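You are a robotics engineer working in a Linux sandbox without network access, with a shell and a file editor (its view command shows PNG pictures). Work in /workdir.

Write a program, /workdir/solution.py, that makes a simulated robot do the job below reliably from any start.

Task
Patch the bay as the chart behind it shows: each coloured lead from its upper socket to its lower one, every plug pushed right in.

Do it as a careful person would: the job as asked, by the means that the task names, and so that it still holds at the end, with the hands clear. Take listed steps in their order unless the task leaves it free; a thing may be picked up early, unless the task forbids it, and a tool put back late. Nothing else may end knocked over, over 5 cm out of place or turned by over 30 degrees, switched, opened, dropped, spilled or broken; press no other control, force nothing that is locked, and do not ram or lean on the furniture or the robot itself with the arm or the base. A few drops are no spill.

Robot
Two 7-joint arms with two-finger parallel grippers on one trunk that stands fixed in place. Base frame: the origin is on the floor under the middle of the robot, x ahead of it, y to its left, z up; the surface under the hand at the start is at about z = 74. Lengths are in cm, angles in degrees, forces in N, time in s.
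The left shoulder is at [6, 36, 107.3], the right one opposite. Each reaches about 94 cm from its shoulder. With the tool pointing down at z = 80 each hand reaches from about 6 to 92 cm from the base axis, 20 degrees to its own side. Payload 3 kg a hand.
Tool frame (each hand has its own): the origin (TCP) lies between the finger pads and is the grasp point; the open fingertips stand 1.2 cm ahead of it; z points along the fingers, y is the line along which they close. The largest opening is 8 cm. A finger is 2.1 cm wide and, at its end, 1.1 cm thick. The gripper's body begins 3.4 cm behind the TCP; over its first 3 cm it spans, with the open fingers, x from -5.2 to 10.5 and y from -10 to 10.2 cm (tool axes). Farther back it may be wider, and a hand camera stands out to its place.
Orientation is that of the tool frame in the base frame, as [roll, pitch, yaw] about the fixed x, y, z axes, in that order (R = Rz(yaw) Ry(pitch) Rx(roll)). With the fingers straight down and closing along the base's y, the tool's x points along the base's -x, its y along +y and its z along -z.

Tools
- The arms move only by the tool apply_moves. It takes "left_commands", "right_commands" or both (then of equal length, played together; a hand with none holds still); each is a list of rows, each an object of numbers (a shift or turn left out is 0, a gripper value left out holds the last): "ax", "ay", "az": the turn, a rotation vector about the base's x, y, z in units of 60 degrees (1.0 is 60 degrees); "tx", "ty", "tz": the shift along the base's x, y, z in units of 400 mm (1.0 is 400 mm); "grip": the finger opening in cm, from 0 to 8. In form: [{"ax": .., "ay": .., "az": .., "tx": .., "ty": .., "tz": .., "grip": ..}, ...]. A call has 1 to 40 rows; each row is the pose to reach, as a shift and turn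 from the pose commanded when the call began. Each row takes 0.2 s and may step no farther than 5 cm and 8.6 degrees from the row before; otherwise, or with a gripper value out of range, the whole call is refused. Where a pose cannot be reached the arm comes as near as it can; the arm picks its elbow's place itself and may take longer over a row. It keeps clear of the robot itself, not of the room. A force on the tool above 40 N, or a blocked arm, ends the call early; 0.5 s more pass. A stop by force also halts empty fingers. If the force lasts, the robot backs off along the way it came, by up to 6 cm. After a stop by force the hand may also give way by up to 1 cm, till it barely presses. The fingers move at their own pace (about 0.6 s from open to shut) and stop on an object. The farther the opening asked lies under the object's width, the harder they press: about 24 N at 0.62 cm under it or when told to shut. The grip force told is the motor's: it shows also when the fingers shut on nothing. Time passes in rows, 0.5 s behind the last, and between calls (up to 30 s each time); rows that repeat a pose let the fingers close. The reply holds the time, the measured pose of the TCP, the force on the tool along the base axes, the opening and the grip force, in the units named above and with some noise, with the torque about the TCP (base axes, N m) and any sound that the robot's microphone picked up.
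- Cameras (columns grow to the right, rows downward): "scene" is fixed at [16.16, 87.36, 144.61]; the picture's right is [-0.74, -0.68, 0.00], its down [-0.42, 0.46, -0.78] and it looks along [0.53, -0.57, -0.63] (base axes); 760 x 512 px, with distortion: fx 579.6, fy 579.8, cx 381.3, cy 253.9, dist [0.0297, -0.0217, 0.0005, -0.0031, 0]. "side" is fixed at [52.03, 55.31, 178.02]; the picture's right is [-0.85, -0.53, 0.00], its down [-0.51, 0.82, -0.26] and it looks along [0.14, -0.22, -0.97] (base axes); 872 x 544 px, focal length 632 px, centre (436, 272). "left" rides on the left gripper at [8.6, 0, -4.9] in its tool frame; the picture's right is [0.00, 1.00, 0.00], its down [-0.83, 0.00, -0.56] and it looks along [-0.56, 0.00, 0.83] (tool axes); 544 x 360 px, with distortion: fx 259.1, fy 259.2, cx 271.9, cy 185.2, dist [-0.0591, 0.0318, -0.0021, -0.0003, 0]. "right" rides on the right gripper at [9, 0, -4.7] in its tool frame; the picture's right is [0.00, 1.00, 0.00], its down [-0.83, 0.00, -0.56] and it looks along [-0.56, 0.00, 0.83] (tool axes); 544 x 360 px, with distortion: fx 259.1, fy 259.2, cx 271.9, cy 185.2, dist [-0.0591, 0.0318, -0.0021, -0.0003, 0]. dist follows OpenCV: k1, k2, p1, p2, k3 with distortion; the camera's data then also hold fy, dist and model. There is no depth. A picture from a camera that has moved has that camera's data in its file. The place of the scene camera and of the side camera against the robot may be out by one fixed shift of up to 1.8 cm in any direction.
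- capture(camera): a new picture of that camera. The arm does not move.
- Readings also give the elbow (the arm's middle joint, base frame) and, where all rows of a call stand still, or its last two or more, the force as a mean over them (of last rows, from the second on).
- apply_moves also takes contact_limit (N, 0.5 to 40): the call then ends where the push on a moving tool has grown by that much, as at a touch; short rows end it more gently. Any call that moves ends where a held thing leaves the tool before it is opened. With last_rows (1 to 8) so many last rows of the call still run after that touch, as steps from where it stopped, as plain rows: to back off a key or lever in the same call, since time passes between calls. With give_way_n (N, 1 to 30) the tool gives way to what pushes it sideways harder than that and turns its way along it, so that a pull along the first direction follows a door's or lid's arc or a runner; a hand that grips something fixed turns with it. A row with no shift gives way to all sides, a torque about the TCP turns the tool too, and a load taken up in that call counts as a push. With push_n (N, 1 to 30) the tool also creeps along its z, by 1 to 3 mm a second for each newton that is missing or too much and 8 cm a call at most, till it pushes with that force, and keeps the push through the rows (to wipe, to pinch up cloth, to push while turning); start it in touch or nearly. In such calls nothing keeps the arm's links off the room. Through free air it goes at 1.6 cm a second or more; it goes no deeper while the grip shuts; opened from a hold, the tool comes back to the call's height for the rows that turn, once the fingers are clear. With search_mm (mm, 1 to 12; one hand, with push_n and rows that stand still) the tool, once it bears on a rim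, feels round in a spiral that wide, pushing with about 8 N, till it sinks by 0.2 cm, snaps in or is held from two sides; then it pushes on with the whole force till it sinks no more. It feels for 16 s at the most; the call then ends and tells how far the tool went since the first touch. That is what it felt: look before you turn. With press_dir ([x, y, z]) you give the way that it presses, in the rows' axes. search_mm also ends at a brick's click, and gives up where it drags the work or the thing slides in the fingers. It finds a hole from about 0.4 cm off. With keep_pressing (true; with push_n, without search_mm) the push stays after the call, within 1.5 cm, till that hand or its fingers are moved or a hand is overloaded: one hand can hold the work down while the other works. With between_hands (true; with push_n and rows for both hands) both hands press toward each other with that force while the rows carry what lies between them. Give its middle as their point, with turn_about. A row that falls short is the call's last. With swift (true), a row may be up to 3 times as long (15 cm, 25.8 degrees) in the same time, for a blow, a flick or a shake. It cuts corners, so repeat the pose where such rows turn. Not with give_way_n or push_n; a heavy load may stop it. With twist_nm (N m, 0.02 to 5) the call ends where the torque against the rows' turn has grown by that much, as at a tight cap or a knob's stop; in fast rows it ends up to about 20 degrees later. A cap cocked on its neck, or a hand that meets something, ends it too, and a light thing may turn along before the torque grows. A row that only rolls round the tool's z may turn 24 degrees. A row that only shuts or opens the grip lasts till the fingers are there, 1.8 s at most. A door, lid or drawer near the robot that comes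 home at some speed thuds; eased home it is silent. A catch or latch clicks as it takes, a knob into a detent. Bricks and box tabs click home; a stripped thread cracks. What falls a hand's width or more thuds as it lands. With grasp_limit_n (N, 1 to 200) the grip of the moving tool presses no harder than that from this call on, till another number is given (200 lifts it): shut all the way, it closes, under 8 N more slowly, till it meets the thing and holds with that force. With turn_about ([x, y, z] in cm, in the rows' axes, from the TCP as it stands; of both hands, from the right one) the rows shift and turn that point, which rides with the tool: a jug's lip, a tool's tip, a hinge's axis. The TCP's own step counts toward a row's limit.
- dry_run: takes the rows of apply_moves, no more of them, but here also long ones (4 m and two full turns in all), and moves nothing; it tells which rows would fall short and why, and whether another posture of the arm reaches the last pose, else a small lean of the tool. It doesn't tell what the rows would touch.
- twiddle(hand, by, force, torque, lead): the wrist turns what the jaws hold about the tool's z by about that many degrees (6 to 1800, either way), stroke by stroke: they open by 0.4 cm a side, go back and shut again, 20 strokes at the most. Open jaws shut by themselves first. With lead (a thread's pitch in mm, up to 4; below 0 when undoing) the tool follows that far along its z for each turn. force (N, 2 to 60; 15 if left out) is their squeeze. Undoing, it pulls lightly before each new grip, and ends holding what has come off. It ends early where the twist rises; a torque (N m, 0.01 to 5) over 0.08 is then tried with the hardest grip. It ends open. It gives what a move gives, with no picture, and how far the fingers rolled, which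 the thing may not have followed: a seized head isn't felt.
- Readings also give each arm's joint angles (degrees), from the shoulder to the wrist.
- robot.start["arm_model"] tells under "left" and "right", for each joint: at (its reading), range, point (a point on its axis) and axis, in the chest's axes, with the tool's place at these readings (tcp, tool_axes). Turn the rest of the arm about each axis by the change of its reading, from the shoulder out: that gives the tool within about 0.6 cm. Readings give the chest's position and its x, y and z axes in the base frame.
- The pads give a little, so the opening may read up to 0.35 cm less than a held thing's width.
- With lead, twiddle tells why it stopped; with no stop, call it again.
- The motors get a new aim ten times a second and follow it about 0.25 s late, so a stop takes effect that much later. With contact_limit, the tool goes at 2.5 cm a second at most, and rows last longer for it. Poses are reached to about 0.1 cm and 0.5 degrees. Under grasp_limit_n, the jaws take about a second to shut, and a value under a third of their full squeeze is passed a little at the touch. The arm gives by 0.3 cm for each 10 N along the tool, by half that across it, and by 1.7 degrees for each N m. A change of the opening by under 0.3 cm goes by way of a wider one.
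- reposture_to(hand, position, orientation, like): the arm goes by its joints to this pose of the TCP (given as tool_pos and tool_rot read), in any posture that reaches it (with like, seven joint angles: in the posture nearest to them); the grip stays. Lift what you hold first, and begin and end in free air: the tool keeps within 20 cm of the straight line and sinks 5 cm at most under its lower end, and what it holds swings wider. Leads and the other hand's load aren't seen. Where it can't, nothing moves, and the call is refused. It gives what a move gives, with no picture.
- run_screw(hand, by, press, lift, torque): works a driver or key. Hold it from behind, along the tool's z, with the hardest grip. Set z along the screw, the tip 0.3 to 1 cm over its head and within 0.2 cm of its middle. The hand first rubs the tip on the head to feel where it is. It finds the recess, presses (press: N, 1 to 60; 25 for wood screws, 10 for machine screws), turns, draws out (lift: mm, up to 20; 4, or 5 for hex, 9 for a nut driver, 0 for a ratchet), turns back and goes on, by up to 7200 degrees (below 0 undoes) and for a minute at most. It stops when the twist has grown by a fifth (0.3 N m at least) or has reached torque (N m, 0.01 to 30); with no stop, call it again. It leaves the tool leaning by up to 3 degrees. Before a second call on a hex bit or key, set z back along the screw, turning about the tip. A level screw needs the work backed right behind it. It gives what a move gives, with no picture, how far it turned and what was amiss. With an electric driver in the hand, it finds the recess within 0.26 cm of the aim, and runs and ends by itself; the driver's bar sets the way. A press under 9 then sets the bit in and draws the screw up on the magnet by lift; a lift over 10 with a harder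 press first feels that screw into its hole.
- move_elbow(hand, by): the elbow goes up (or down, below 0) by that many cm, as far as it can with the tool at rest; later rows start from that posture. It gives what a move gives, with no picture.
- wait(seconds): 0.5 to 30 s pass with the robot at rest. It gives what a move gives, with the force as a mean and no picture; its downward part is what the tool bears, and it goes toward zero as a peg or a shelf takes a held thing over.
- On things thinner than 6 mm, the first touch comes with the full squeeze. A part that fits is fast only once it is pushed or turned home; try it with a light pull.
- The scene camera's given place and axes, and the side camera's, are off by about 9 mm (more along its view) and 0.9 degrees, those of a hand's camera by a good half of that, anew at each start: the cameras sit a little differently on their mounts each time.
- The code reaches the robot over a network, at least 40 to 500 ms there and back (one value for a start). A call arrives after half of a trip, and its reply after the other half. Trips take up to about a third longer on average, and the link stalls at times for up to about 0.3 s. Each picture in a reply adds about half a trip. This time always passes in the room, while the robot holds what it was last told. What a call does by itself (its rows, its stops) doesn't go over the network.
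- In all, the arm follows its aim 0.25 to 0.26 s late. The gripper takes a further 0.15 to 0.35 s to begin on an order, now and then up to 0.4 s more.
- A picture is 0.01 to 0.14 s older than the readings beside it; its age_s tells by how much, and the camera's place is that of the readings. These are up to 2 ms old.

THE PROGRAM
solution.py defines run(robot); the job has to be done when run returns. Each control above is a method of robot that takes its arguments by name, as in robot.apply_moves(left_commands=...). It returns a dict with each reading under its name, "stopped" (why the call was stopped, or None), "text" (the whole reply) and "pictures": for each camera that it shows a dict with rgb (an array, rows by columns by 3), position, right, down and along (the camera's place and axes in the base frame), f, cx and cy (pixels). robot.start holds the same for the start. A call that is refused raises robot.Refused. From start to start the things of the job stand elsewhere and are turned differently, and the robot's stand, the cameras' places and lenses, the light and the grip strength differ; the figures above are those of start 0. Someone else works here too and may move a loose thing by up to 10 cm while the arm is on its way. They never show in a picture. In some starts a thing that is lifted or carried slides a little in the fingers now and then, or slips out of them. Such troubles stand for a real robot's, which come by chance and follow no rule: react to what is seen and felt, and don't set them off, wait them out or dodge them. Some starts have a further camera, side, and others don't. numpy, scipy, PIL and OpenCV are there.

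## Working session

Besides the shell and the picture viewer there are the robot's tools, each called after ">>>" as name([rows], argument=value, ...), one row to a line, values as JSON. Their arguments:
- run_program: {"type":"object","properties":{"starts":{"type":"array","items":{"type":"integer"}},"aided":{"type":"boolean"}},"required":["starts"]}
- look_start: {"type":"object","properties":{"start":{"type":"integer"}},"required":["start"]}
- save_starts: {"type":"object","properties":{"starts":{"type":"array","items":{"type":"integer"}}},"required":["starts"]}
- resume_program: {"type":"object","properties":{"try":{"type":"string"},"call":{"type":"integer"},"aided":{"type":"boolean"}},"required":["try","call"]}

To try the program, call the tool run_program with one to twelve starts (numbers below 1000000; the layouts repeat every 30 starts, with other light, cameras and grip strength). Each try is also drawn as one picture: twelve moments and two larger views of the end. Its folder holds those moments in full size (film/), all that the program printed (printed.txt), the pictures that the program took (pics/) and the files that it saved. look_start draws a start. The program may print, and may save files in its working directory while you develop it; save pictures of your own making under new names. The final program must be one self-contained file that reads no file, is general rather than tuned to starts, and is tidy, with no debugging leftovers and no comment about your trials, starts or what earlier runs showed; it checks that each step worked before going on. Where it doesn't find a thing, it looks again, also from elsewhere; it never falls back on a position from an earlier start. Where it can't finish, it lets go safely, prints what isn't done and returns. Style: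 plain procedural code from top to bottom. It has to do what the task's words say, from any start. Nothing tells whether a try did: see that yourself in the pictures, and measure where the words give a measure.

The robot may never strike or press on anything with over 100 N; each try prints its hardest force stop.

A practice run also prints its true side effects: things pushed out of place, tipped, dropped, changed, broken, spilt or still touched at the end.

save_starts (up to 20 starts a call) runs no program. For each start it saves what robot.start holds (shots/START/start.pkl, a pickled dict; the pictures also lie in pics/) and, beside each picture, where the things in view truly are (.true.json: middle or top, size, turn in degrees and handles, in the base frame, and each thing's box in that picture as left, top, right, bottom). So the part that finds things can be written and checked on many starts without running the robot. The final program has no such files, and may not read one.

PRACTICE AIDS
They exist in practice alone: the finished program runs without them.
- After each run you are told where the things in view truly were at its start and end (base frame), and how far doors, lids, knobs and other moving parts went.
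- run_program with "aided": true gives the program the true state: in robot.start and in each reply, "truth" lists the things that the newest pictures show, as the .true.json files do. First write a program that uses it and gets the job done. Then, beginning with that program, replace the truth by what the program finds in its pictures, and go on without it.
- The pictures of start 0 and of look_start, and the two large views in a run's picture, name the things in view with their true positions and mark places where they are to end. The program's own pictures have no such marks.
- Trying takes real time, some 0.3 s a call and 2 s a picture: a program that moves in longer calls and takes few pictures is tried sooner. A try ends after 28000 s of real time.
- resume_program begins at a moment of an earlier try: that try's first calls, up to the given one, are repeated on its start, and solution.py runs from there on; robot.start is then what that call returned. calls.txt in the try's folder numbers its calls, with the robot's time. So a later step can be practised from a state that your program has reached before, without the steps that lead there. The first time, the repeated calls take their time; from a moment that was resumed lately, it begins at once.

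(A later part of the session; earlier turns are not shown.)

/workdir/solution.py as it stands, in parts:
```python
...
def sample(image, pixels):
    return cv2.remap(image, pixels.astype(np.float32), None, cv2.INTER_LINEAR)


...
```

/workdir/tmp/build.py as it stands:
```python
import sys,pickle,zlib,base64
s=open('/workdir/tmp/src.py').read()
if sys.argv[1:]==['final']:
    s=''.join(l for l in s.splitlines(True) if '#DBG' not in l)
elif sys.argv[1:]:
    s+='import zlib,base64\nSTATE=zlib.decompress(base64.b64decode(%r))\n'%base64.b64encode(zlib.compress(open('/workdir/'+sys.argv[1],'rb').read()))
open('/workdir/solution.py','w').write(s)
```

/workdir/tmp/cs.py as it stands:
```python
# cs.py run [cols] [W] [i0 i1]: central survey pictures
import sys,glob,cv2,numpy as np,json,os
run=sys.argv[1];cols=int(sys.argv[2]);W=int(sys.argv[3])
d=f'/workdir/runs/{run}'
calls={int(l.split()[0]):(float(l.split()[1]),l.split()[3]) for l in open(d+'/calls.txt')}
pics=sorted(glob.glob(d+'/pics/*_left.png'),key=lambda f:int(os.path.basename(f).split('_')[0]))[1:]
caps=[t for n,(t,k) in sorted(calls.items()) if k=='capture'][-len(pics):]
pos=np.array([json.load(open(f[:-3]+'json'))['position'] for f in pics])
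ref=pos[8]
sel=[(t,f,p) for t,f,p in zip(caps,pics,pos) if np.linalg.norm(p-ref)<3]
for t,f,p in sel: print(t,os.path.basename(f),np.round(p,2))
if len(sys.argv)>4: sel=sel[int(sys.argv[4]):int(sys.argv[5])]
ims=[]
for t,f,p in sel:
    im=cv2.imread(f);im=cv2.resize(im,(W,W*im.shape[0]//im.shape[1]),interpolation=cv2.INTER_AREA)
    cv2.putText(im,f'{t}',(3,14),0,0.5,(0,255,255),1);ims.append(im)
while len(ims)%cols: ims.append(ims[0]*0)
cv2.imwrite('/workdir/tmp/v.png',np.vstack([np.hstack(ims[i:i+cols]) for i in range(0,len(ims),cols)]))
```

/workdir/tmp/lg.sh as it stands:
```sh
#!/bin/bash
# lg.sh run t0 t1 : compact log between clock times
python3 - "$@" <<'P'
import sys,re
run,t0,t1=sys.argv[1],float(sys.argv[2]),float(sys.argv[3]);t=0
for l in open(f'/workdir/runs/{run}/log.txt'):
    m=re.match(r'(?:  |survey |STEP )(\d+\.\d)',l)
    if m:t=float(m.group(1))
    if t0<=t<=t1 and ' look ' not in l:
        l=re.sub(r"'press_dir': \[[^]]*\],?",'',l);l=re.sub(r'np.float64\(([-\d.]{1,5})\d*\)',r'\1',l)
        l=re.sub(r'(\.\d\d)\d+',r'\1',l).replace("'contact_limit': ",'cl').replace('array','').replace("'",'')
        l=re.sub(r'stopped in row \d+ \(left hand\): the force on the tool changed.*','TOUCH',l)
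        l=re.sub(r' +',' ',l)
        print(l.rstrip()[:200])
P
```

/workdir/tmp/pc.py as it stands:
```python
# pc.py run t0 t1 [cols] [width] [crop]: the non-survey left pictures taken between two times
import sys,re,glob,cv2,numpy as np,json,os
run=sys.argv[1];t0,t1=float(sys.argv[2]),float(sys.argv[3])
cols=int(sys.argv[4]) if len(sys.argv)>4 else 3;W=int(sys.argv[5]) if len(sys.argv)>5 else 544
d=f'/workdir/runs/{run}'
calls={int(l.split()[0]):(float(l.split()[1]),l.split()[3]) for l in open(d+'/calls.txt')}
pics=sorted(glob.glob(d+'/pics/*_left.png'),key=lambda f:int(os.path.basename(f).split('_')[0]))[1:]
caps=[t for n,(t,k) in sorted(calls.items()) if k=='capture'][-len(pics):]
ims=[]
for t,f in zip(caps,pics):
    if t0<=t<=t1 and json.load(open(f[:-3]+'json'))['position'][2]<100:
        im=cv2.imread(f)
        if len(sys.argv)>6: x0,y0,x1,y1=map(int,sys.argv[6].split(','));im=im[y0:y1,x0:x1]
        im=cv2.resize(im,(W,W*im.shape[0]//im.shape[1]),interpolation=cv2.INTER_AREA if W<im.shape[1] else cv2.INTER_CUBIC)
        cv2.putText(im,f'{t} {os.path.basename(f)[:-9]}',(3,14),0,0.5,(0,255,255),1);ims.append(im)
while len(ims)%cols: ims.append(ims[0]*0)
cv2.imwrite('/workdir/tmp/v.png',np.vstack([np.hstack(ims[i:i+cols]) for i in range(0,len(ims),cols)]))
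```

View /workdir/tmp/v_ends.png

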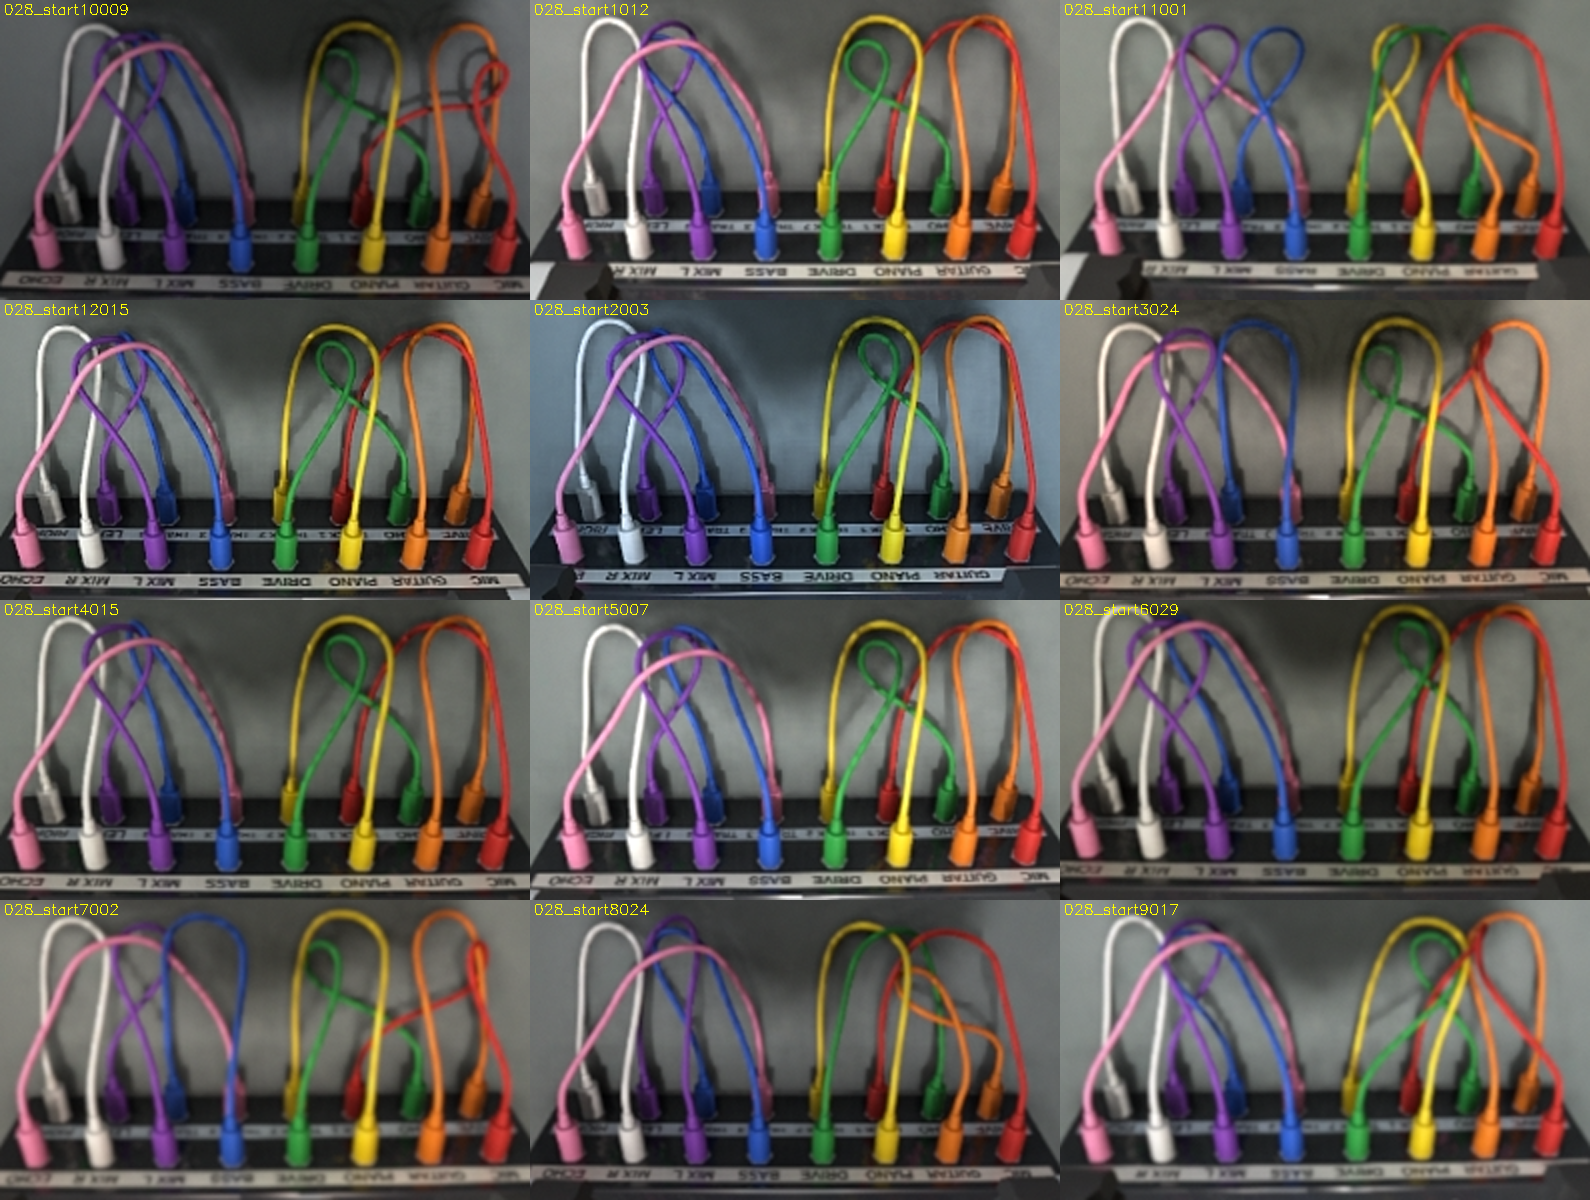

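View /workdir/tmp/v.png

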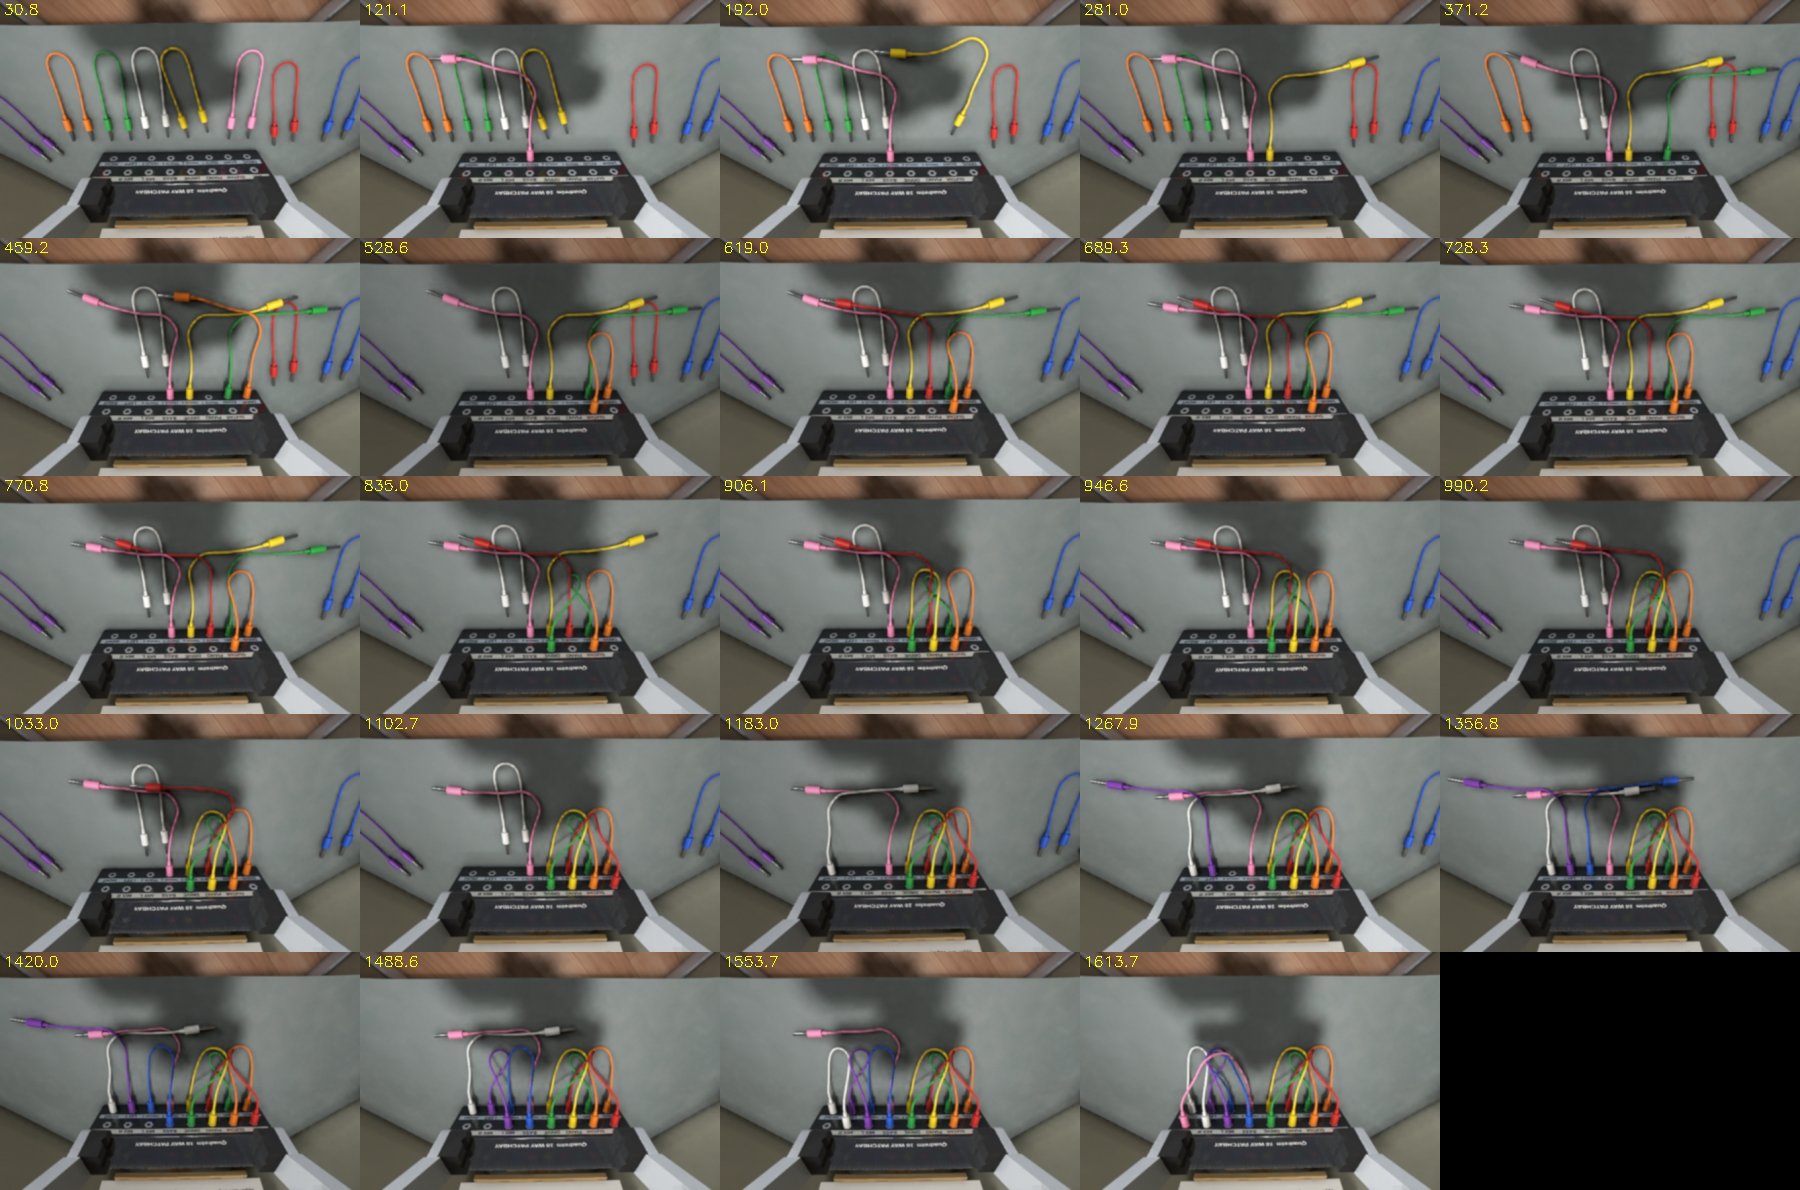

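```bash
cd /workdir; awk '$2>615 && $2<1040' runs/028_start9017/calls.txt | awk '{printf "%s:%.1f%s ", $1, $2-p, ($4=="capture"?"c":""); p=$2}'; echo; grep -n "DBG" tmp/src.py | head -70; python3 tmp/build.py; python3 tmp/pc.py 028_start9017 615 1110 4 400
```

```text
246:616.8 247:0.2c 248:1.9 249:0.1c 250:2.1 251:0.1c 252:1.9 253:0.2c 254:10.7 255:0.2c 256:3.8 257:2.5 258:0.1c 259:4.3 260:1.2 261:1.7 262:12.9 263:2.8 264:1.6 265:3.1 266:1.0 267:2.3 268:0.8 269:1.2 270:3.3 271:0.8 272:1.2 273:1.0 274:1.6 275:2.0 276:1.9 277:0.1c 278:1.9 279:0.2c 280:1.7 281:0.1c 282:1.9 283:0.2c 284:1.9 285:0.1c 286:10.6 287:0.2c 288:3.9 289:2.7 290:0.1c 291:4.2 292:0.8 293:1.4 294:2.4 295:4.1 296:0.1c 297:2.1 298:0.1c 299:2.0 300:0.2c 301:1.8 302:0.2c 303:2.7 304:0.1c 305:13.8 306:0.1c 307:3.9 308:2.7 309:0.1c 310:4.3 311:0.9 312:1.3 313:2.4 314:3.1 315:0.1c 316:2.1 317:0.1c 318:2.6 319:0.2c 320:1.9 321:0.1c 322:1.9 323:0.2c 324:7.9 325:0.1c 326:4.2 327:2.4 328:0.1c 329:4.3 330:1.2 331:1.2 332:12.3 333:2.6 334:1.7 335:3.0 336:1.3 337:2.0 338:0.8 339:1.3 340:3.2 341:1.4 342:2.1 343:2.6 344:0.1c 345:2.1 346:0.1c 347:1.9 348:0.2c 349:1.9 350:0.1c 351:2.7 352:0.1c 353:12.4 354:0.2c 355:3.9 356:2.6 357:0.1c 358:3.9 359:1.4 360:1.3 361:8.6 362:2.9 363:1.6 364:1.9 365:1.6 366:3.5 367:1.4 368:1.6 369:2.0 370:0.8 371:1.1 372:3.2 373:1.4 374:2.2 375:2.4 376:0.2c 377:1.9 378:0.1c 379:1.9 380:0.2c 381:2.0 382:0.1c 383:2.0 384:0.1c 385:10.1 386:0.1c 387:3.8 388:2.7 389:0.1c 390:4.0 391:1.4 392:1.7 393:2.2 394:2.4 395:3.7 396:0.1c 397:2.0 398:0.2c 399:1.7 400:0.1c 401:2.0 402:0.1c 403:1.9 404:0.1c 405:12.3 406:2.6 407:0.1c 408:4.2 409:2.0 410:1.2 411:2.5 412:0.9 413:2.2 414:1.3 415:2.6 416:3.6 417:0.2c 418:1.9 419:0.1c 420:1.7 421:0.1c 422:2.1 423:0.1c 424:2.0 425:0.1c 426:10.5 427:2.6 428:0.1c 429:4.4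 430:2.0 431:2.0 432:2.5 433:0.8 434:2.0 435:1.1 436:2.6 437:3.7 438:0.1c 439:1.9 440:0.1c 441:1.9 442:0.2c 443:2.0 444:0.1c 445:2.0 446:0.1c 
10:import pickle, sys  #DBG
42:np.set_printoptions(precision=2, suppress=True, linewidth=200)  #DBG
43:def LOG(*a):  #DBG
44:    with open('log.txt', 'a') as f: print(*a, file=f)  #DBG
45:def TRUTH(job, r):  #DBG
46:    with open('truth.pkl', 'ab') as f: pickle.dump(dict(clock=job.reply['clock'], who=sys._getframe(2).f_code.co_name, line=sys._getframe(2).f_lineno, truth=r.get('truth'), bay=job.bay, mount=job.mount, pose=job.pose, hold=getattr(job, 'hold', None), lean=getattr(job, 'lean', None), position=r['pictures']['left']['position']), f)  #DBG
47:def SAVE(job, name):  #DBG
48:    pickle.dump({k: v for k, v in vars(job).items() if k not in ('robot', 'reply', 'views', 'maps')}, open(name + '.pkl', 'wb'))  #DBG
105:        LOG('  REFUSED', sys.exc_info()[1])  #DBG
107:    r = job.reply; LOG(' ', r['clock'], sys._getframe(1).f_code.co_name, sys._getframe(2).f_code.co_name, job.pose, r['left_wrist_force'], r['left_opening'], r['left_grip_force'], options or '', r['stopped'] or '', r.get('heard', ''))  #DBG
129:            LOG('  short of', part[-1])  #DBG
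160:    r = job.robot.capture(camera='left'); TRUTH(job, r); return r['pictures']['left']  #DBG
284:    LOG('cal', x, [len(s) for s in sightings], np.median(abs(fit.fun)))  #DBG
374:    LOG('   bay', bay - job.bay, round(float(scores.max()), 2))  #DBG
583:        LOG('   plug', lead, plug, round(float(likeness), 2), round(float(score), 2), round(float(pin_score(maps, plug)), 2))  #DBG
596:    if plugs[scores.argmax(), 0] < -1.5 or scores.max() < 0.5: LOG('   out', socket, plugs[scores.argmax()], round(scores.max(), 2), round(scores[0], 2))  #DBG
614:    LOG('survey', job.reply['clock'], 'unseen', sorted(set(range(16)) - empty - set(job.plugged)), 'emptied', empty & set(job.plugged), [len(t) for t in job.traces])  #DBG
921:    LOG('  plan', round(plans[0].cost, 1), ' '.join('ROYGBVWP'[lead_of(job, s)] + ' lr'[side].strip() for s, side in plans[0].steps))  #DBG
975:    LOG('  close', plug, plug - grasp.plug, round(score, 2))  #DBG
992:    capture(job)  #DBG
1005:    LOG('  close cable', round(float(seen.max()), 2), shifts[seen.argmax()])  #DBG
1064:    capture(job)  #DBG
1067:    LOG('  direct', job.pose - at_face)  #DBG
1070:        LOG('  pushed', job.pose - at_face)  #DBG
1073:    LOG('  pin', job.pose - at_face)  #DBG
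1080:            LOG('  rock', job.pose - at_face)  #DBG
1081:    capture(job)  #DBG
1101:        LOG('  home', socket, round(short, 2), snapped, home)  #DBG
1154:    LOG('  park', plug, goal, whole)  #DBG
1168:    if getattr(job, 'spoil', '') == 'f': job.spoil = ''; park(job, lead, grasp); return False  #DBG
1169:    if getattr(job, 'spoil', '') == 'h': job.spoil = ''; start_pin(job, socket); feel(job, with_plug_at(job, SOCKETS[socket] - (TIP - 1.15, 0, 0))); set_grip(job, 2.2); job.plugged[socket] = True; return True  #DBG
1200:    kind = getattr(job, 'spoil', '')  #DBG
1201:    if kind == 'p': grasp = cheapest(best_grasp(job, lead, plug, [(3 + tilt / 50, (tilt, 0, -2.9, 0.45), 1.4) for tilt in (0, 13, 26)]) for plug in job.plugs[lead])  #DBG
1202:    if kind == 'c': grasp = cable_grasp(job, lead)  #DBG
1203:    LOG('  shift', grasp)  #DBG
1221:    LOG('  option', grasp and vars(grasp))  #DBG
1222:    job.spoil = FORCE.pop(0) if FORCE else ''  #DBG
1223:    if job.spoil in ('p', 'c'): grasp = None  #DBG
1251:        SAVE(job, 'job%03d' % int(job.reply['clock']))  #DBG
1257:        if job.failures.sum() > MAXFAIL or job.reply['clock'] > MAXCLOCK: return undone  #DBG
1262:        LOG('STEP', job.reply['clock'], 'socket', socket, 'lead', lead_of(job, socket), 'side', side, 'strays', strays, 'half', half_in)  #DBG
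1271:        LOG('RESULT', done)  #DBG
1282:    if STATE: vars(job).update(pickle.loads(STATE)); take_reading(job, robot.start); print(patch(job)); return  #DBG
1292:    if undone: print('undone', undone); return  #DBG
1298:STATE = None; FORCE = []; MAXFAIL = 14; MAXCLOCK = 2600  #DBG
```

View /workdir/tmp/v.png

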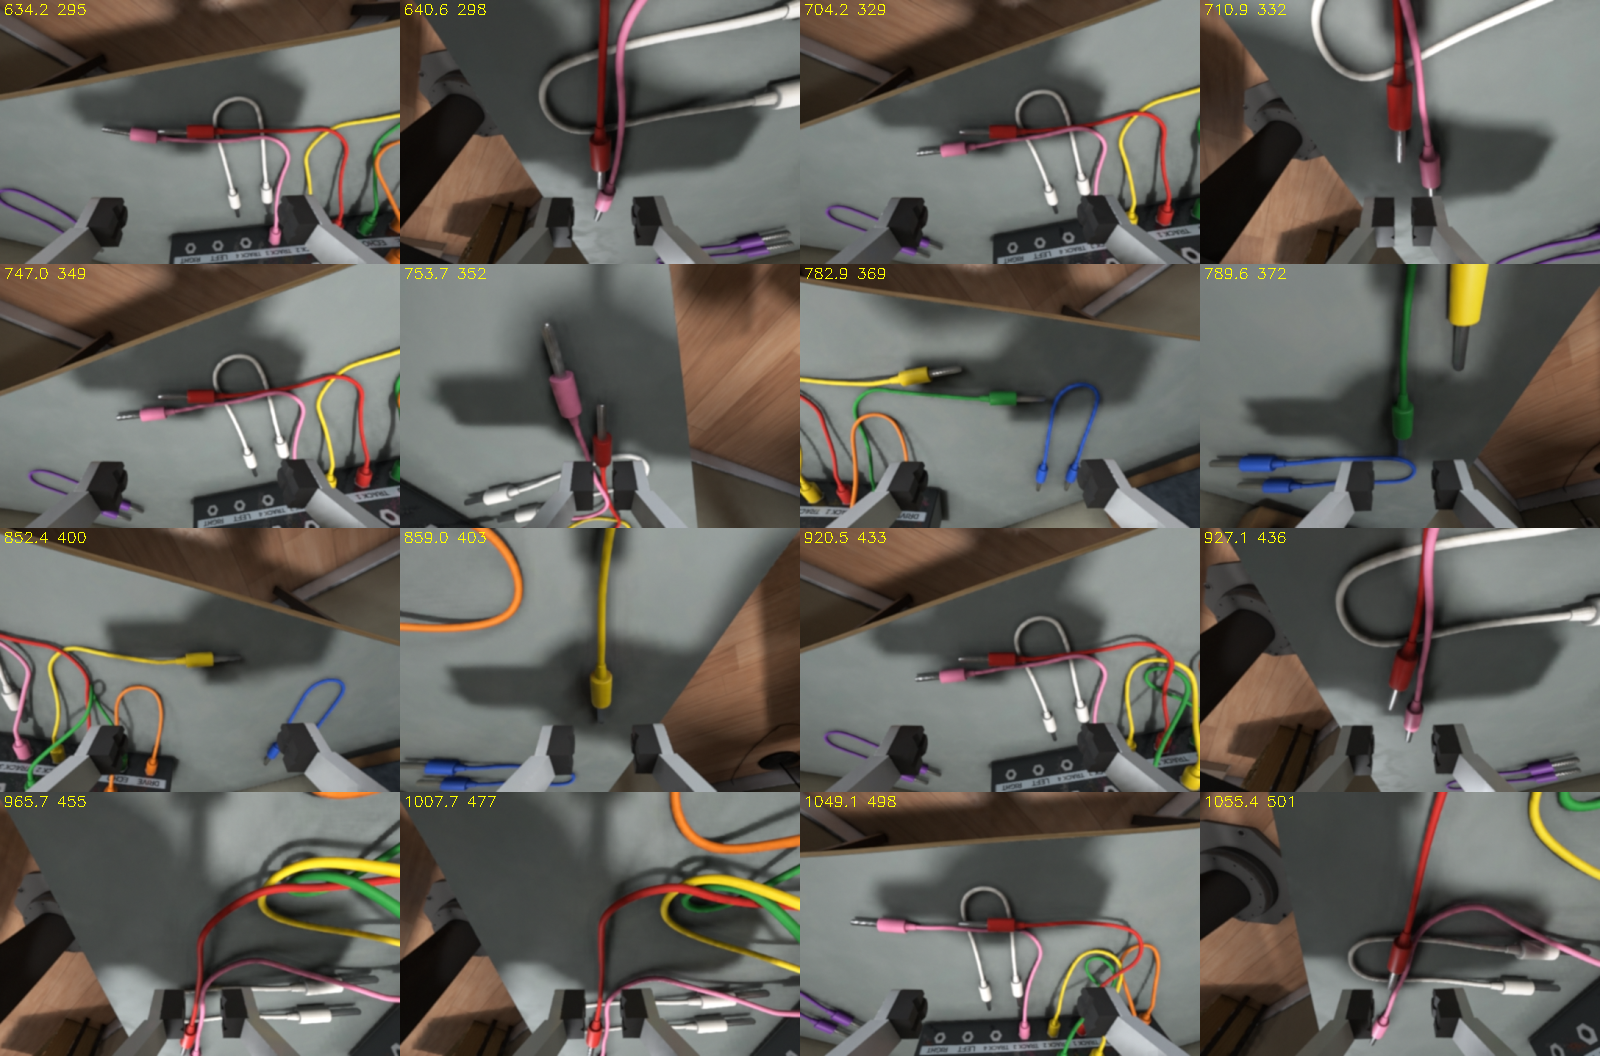

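>>> run_program(starts=[9017,7002], aided=true)

```text
start 9017: the program ran to its end; ended at 1733 s after 795 calls; force stops 0; side effects: none; picture: runs/029_start9017/film.png
truly, at the start (base frame, cm): red patch lead middle [69.0, 56.0, 74.3]; red plug middle [77.7, 60.3, 74.7], turned -76.0 degrees; red plug middle [78.7, 56.2, 74.7], turned -76.0 degrees; orange patch lead middle [67.0, 13.9, 74.3]; orange plug middle [76.5, 16.0, 74.7], turned -90.0 degrees; orange plug middle [76.5, 11.7, 74.7], turned -90.0 degrees; yellow patch lead middle [66.5, 35.4, 74.3]; yellow plug middle [74.8, 40.3, 74.7], turned -72.0 degrees; yellow plug middle [76.1, 36.2, 74.7], turned -72.0 degrees; green patch lead middle [67.0, 22.4, 74.3]; green plug middle [76.5, 24.6, 74.7], turned -90.0 degrees; green plug middle [76.5, 20.3, 74.7], turned -90.0 degrees; blue patch lead middle [68.3, 68.9, 74.3]; blue plug middle [77.4, 72.1, 74.7], turned -83.0 degrees; blue plug middle [77.9, 67.8, 74.7], turned -83.0 degrees; purple patch lead middle [73.7, -0.1, 74.3]
truly, at the end (base frame, cm): red patch lead middle [77.0, 46.0, 78.7]; red plug middle [82.8, 41.7, 76.8], turned -90.0 degrees; red plug middle [82.8, 50.0, 81.0], turned 91.0 degrees; orange patch lead middle [74.1, 47.4, 76.5]; orange plug middle [82.8, 50.1, 76.8], turned -90.0 degrees; orange plug middle [82.8, 45.9, 81.0], turned -89.0 degrees; yellow patch lead middle [73.7, 39.8, 77.2]; yellow plug middle [82.8, 41.7, 81.0], turned -91.0 degrees; yellow plug middle [82.8, 37.5, 76.8], turned -90.0 degrees; green patch lead middle [75.0, 41.7, 77.0]; green plug middle [82.7, 37.5, 81.0], turned -90.0 degrees; green plug middle [82.8, 45.8, 76.8], turned -90.0 degrees; blue patch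 lead middle [74.1, 31.0, 77.3]; blue plug middle [82.8, 29.1, 76.8], turned -90.0 degrees; blue plug middle [82.8, 33.2, 81.0], turned -90.0 degrees; purple patch lead middle [74.0, 27.4, 77.4]
The bay is patched as the chart shows.

start 7002: the program ran to its end; ended at 1630 s after 723 calls; force stops 0; side effects: none; picture: runs/029_start7002/film.png
truly, at the start (base frame, cm): red patch lead middle [67.0, 56.8, 74.5]; red plug middle [76.4, 59.0, 74.7], turned -90.0 degrees; red plug middle [76.5, 54.7, 74.7], turned -90.0 degrees; orange patch lead middle [69.6, 11.5, 74.5]; orange plug middle [78.9, 14.4, 74.7], turned -84.0 degrees; orange plug middle [79.2, 9.8, 74.7], turned -89.0 degrees; yellow patch lead middle [67.1, 39.7, 74.3]; yellow plug middle [76.5, 41.8, 74.7], turned -90.0 degrees; yellow plug middle [76.5, 37.5, 74.7], turned -90.0 degrees; green patch lead middle [65.9, 22.6, 74.3]; green plug middle [75.2, 25.3, 74.7], turned -87.0 degrees; green plug middle [75.4, 21.0, 74.7], turned -87.0 degrees; blue patch lead middle [67.8, 62.9, 74.5]; blue plug middle [74.0, 70.5, 74.7], turned -51.0 degrees; blue plug middle [76.3, 66.9, 74.7], turned -53.0 degrees; purple patch lead middle [75.7, 6.9, 74.3]
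truly, at the end (base frame, cm): red patch lead middle [74.7, 47.2, 77.0]; red plug middle [82.8, 41.7, 76.8], turned -90.0 degrees; red plug middle [82.8, 50.0, 81.0], turned -90.0 degrees; orange patch lead middle [73.9, 47.1, 76.9]; orange plug middle [82.8, 50.0, 76.8], turned -90.0 degrees; orange plug middle [82.8, 45.8, 81.0], turned -90.0 degrees; yellow patch lead middle [73.8, 40.1, 77.0]; yellow plug middle [82.8, 41.6, 81.0], turned -90.0 degrees; yellow plug middle [82.8, 37.4, 76.8], turned -90.0 degrees; green patch lead middle [74.8, 40.6, 76.9]; green plug middle [82.8, 37.4, 81.0], turned -90.0 degrees; green plug middle [82.8, 45.8, 76.8], turned -90.0 degrees; blue patch lead middle [73.6, 31.7, 77.7]; blue plug middle [82.8, 33.2, 81.0], turned -90.0 degrees; blue plug middle [82.8, 29.0, 76.8], turned -90.0 degrees; purple patch lead middle [74.2, 27.0, 77.1]
The bay is patched as the chart shows.
```

```bash
cd /workdir; bash tmp/sm.sh 029_start9017 029_start7002; python3 tmp/cs.py 029_start9017 5 360 >/dev/null
```

```text
== 029_start9017
34.8 s4 Pr at(-7,15,0.7,-2,0) 0.96 STOP@101.1 d1.38 p1.75 pin(1.75,0.03,0.1) home -0.02s 
126.7 s3 Yl shift3.0 at(-9,5,0.7,17,-0) 0.91 park   <<<<<
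200.0 s3 Yl at(-22,-0,0.9,-93,-8) 0.87 d1.69 pin(1.69,0.03,0.07) home 0.97 home -0.02s 
292.9 s1 Gl at(-8,-15,0.7,-0,-0) 0.96 d1.56 pin(1.56,0.,0.06) home 1.18 home -0.04s 
383.3 s0 Or at(-8,-19,0.8,1,1) 0.95 STOP@442.1 d1.26 p1.7 pin(1.7,0.03,-0.07) home 1.09 home -0.05s 
469.6 s9 O at(-21,0,0.8,-99,-4) 0.92 STOP@507.9 d1.1 p1.43 pin(1.43,0.06,0.04) rock(1.74,3.25) home 1.05 home -0.04s 
538.0 s2 Rr at(-6,25,0.7,12,-0) 0.96 STOP@602.9 d1.37 p1.78 pin(1.78,0.04,0.03) home -0.04s 
628.9 s8 R shift7.6 at(-19,-10,0.8,-102,-1) 0.9 STOP@673.8 d-0.49 p-0.39 SEARCH pin(2.49,0.08,0.72) home -0.57 home -0.42   <<<<<
710.6 s8 R STRAY[15] shift11.5 CC0.97 STOP@729.0 park STOP@745.4   <<<<<
764.3 s7 Wl STRAY[8] shift7.3 CC0.99 STOP@791.3 STOP@795.7   <<<<<
810.6 s8 R shift9.7 CC0.97 STOP@830.7 STOP@836.1 STOP@839.9   <<<<<
855.2 s11 G at(-18,25,0.7,100,0) 0.93 d1.61 pin(1.61,0.02,-0.07) home 0.96 home 0.03s 
925.3 s8 R at(-16,-4,1.0,155,-6) 0.93 STOP@973.6 d1.09 p1.5 pin(1.5,0.05,-0.04) home -0.04s 
999.1 s7 Wl at(-7,-7,0.7,11,-2) 0.76 STOP@1055.4 d1.21 p1.64 pin(1.64,-0.02,-0.05) home 1.1 home 0.94   <<<<<
1083.9 s7 W half home 0.01s 
1127.2 s5 Br at(-7,37,0.8,7,0) 0.93 STOP@1197.5 d0.96 p1.43 pin(1.43,0.,-0.01) rock(1.55,-3.2) home 0.02s 
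1224.3 s12 B at(-18,-21,0.7,-97,-0) 0.9 STOP@1266.9 d1.34 p1.8 pin(1.8,0.04,-0.01) home 1.03 home -0.03s 
1295.4 s6 Vr at(-3,-30,0.7,26,-0) 0.96 STOP@1356.7 d1.04 p1.53 pin(1.53,0.,0.03) home -0.01s 
1381.0 s13 V at(-18,-25,0.7,-99,-0) 0.89 STOP@1423.1 d1.35 p1.81 pin(1.81,0.05,-0.03) home -0.02s 
1447.7 s14 W shift3.3 at(-19,0,0.8,101,1) 0.86 STOP@1469.8 STOP@1472.8   <<<<<
1487.3 s14 W shift3.9 CC0.98 park   <<<<<
1533.1 s14 W at(-21,-7,0.9,104,-0) 0.93 STOP@1569.9 d1.07 p1.39 pin(1.39,-0.02,0.11) rock(1.46,2.98) home 1.1 home -0.0s 
1599.9 s15 P at(-17,1,0.9,131,-2) 0.8 STOP@1638.1 d0.17 p0.2 SEARCH pin(1.12,0.1,0.45) rock(1.17,2.9) rock(1.53,6.) home -0.01s 
1670.8 s10 Y at(-19,17,0.9,105,-5) 0.93 STOP@1707.2 d1.32 p1.79 pin(1.79,0.03,0.04) home -0.05s 
== 029_start7002
36.6 s4 Pr at(-7,15,0.7,-3,0) 0.88 STOP@103.4 d1.43 p1.86 pin(1.86,-0.08,0.04) home 0.05s 
129.1 s3 Yl at(-8,2,0.7,-1,0) 0.93 d1.66 pin(1.66,-0.09,-0.01) home 1.01 home 0.03s 
216.3 s1 Gl at(-9,-14,0.7,3,-0) 0.93 STOP@283.7 d1.23 p1.58 pin(1.58,-0.01,0.09) home 0.07s 
309.8 s0 Or at(-5,-21,0.7,7,-0) 0.96 d1.68 pin(1.68,-0.06,-0.) home 1.02 home 0.04s 
398.5 s9 O at(-20,1,0.7,-103,0) 0.9 STOP@438.1 d1.15 p1.62 pin(1.62,-0.08,-0.02) home 0.02s 
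462.9 s2 Rr at(-8,24,0.7,-2,0) 0.94 STOP@528.2 d1.36 p1.77 pin(1.77,-0.14,0.) home 0.05s 
552.8 s8 R shift3.7 at(-17,-9,0.8,-90,0) 0.93 park STOP@586.2   <<<<<
601.8 s8 R at(-20,-13,0.7,-101,-0) 0.9 STOP@649.8 d1.16 p1.62 pin(1.62,-0.03,0.01) home 0.05s 
674.4 s11 G at(-21,24,0.7,111,-0) 0.93 STOP@721.9 d1.3 p1.74 pin(1.74,-0.06,0.04) home 0.08s 
746.8 s10 Y at(-22,15,0.7,117,-0) 0.93 STOP@787.1 d1.39 p1.86 pin(1.86,-0.12,-0.05) home 0.04s 
812.7 s7 Wl at(-7,-6,0.7,2,-1) 0.73 STOP@871.0 d1.48 p1.93 pin(1.93,-0.04,0.01) home 1.08 home 0.01s 
899.0 s6 Vr shift4.3 at(1,-32,0.7,-13,-0) 0.93 park   <<<<<
978.0 s6 Vr shift3.0 at(-8,-24,0.8,0,-3) 0.93 park STOP@1034.5   <<<<<
1048.1 s6 Vr at(-20,-9,0.7,81,-0) 0.95 d1.67 pin(1.67,-0.07,-0.06) home 0.03s 
1132.8 s5 Bl shift3.2 at(-8,33,0.7,45,-0) 0.93 park   <<<<<
1215.2 s5 Bl at(-9,-25,0.7,25,1) 0.96 STOP@1276.0 d0.28 p0.47 SEARCH pin(1.74,-0.14,-0.2) home 0.01s 
1308.9 s12 B shift3.0 at(-17,10,0.8,95,0) 0.93 park   <<<<<
1357.7 s12 B at(-21,9,0.8,111,0) 0.93 STOP@1397.7 d1.31 p1.72 pin(1.72,-0.1,-0.03) home 0.04s 
1424.4 s13 V at(-18,-24,0.8,-96,-2) 0.87 STOP@1465.4 d0.01 p0.05 SEARCH pin(0.91,-0.13,0.31) rock(0.96,3.3) rock(1.15,6.3) rock(1.4,9.5) rock(1.65,1.) home 0.04s 
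1501.8 s14 W at(-17,1,0.9,92,-1) 0.92 STOP@1537.8 d1.28 p1.64 pin(1.64,-0.04,0.16) home 0.96 home 0.01s 
1568.0 s15 P at(-15,-16,0.7,-87,-0) 0.93 STOP@1605.2 d1.27 p1.79 pin(1.79,-0.07,0.04) home 0.04s 
```

View /workdir/tmp/v.png

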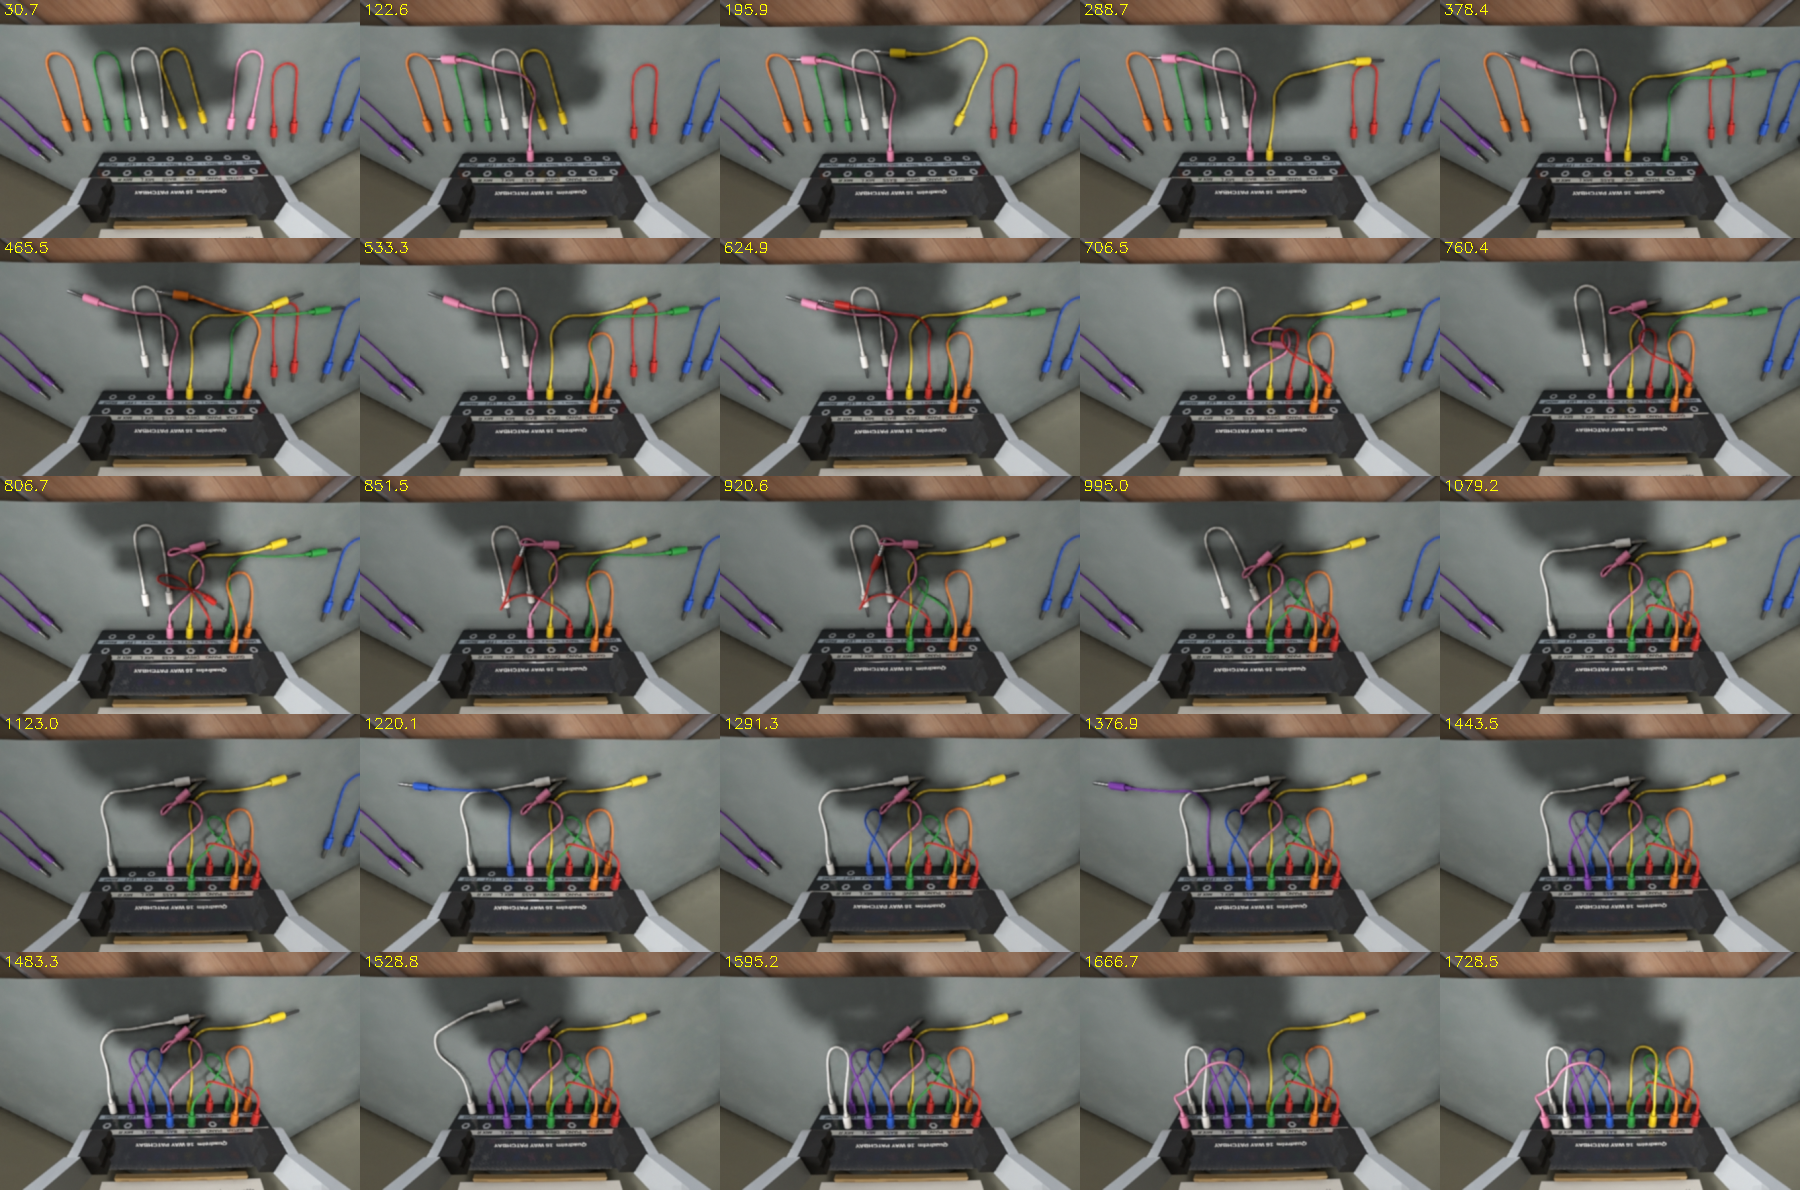

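```bash
cd /workdir; python3 tmp/build.py final; cmp solution.py keep/final_v7.py && echo "final restored"; python3 -m py_compile solution.py && grep -c "DBG\|pickle\|open(" solution.py; grep -n "open(" solution.py; python3 -c "
import random; random.seed(22); s=random.sample(range(20000,1000000),12); print(s,[x%30 for x in s])"; bash tmp/lg.sh 029_start9017 660 705
```

```text
final restored
0
[971439, 167187, 274402, 44763, 662868, 488853, 213203, 756052, 146449, 795519, 703064, 941305] [9, 27, 22, 3, 18, 3, 23, 22, 19, 9, 14, 25]
 667.6 move feel [-9.28 14.63 11.51 -0.06 6.1 ] [0.1, -0.4, -0.4] 1.24 41.0 {cl5}
 670.6 move feel [-6.61 14.73 7.97 -0.16 6. ] [-0.4, -0.8, 0.3] 1.24 40.7 {cl6}
 672.5 move feel [-5.88 14.64 7.95 0.34 6. ] [-4.0, -1.1, -0.3] 1.23 41.1 {cl5}
 673.8 move feel [-5.85 14.68 8.08 -0.26 6. ] [-0.3, -0.2, 0.1] 1.23 40.9 {cl5} TOUCH
 direct [-0.49 -0.02 0.04 -0.26 -0. ]
 675.4 start_pin plug_up [-5.75 14.72 7.94 -0.37 5.6 ] [-7.3, -0.1, -1.2] 1.23 41.0 {push_n: 8, }
 pushed [-0.39 0.02 -0.1 -0.37 -0.4 ]
 684.4 start_pin plug_up [-2.86 14.78 8.76 2.06 8.6 ] [0.1, 0.0, -0.6] 1.22 41.2 {search_mm: 8, push_n: 8, } stopped in row 3 (left hand): it sank and bears again, or is held from two sides; the comma
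 pin [2.49 0.08 0.72 2.06 2.6 ]
 686.0 set_grip plug_up [-2.88 14.8 8.77 2.16 8.6 ] [-0.6, 0.1, 0.4] 2.24 0.1
 688.3 move feel [-5.88 14.68 7.61 -0.21 27. ] [-0.2, -0.5, -0.5] 2.24 0.2 {cl6}
 689.1 move feel [-5.92 14.67 7.62 0.39 26.9 ] [0.2, -0.1, 0.3] 2.24 0.0 {cl6}
 690.1 set_grip push_home [-5.92 14.73 7.6 0.39 26.9 ] [0.0, 0.6, -0.7] 0.89 0.0
 693.2 move feel [-3.45 14.7 7.44 -0.14 27.1 ] [-0.2, -0.1, -0.2] 0.89 0.1 {cl17}
 home 8 -0.57 False False
 694.0 move push_home [-3.93 14.7 7.47 -0.1 27.1 ] [-0.3, 0.1, 0.4] 0.89 0.0
 695.3 move feel [-3.6 14.72 7.67 -0.14 27.1 ] [-0.1, -0.5, -0.3] 0.89 0.0 {cl24}
 home 8 -0.42 False False
 696.2 move push_home [-4.13 14.63 7.68 -0.07 27.2 ] [-0.5, 0.2, 0.4] 0.89 0.0
 697.7 move push_home [-5.42 14.67 7.65 -0.15 26.8 ] [-0.6, -0.1, -0.3] 2.2 0.2
RESULT False
 699.7 move withdraw [-9.14 14.68 21.94 -0.05 26.9 ] [-0.1, 0.0, -0.8] 2.2 0.1
```

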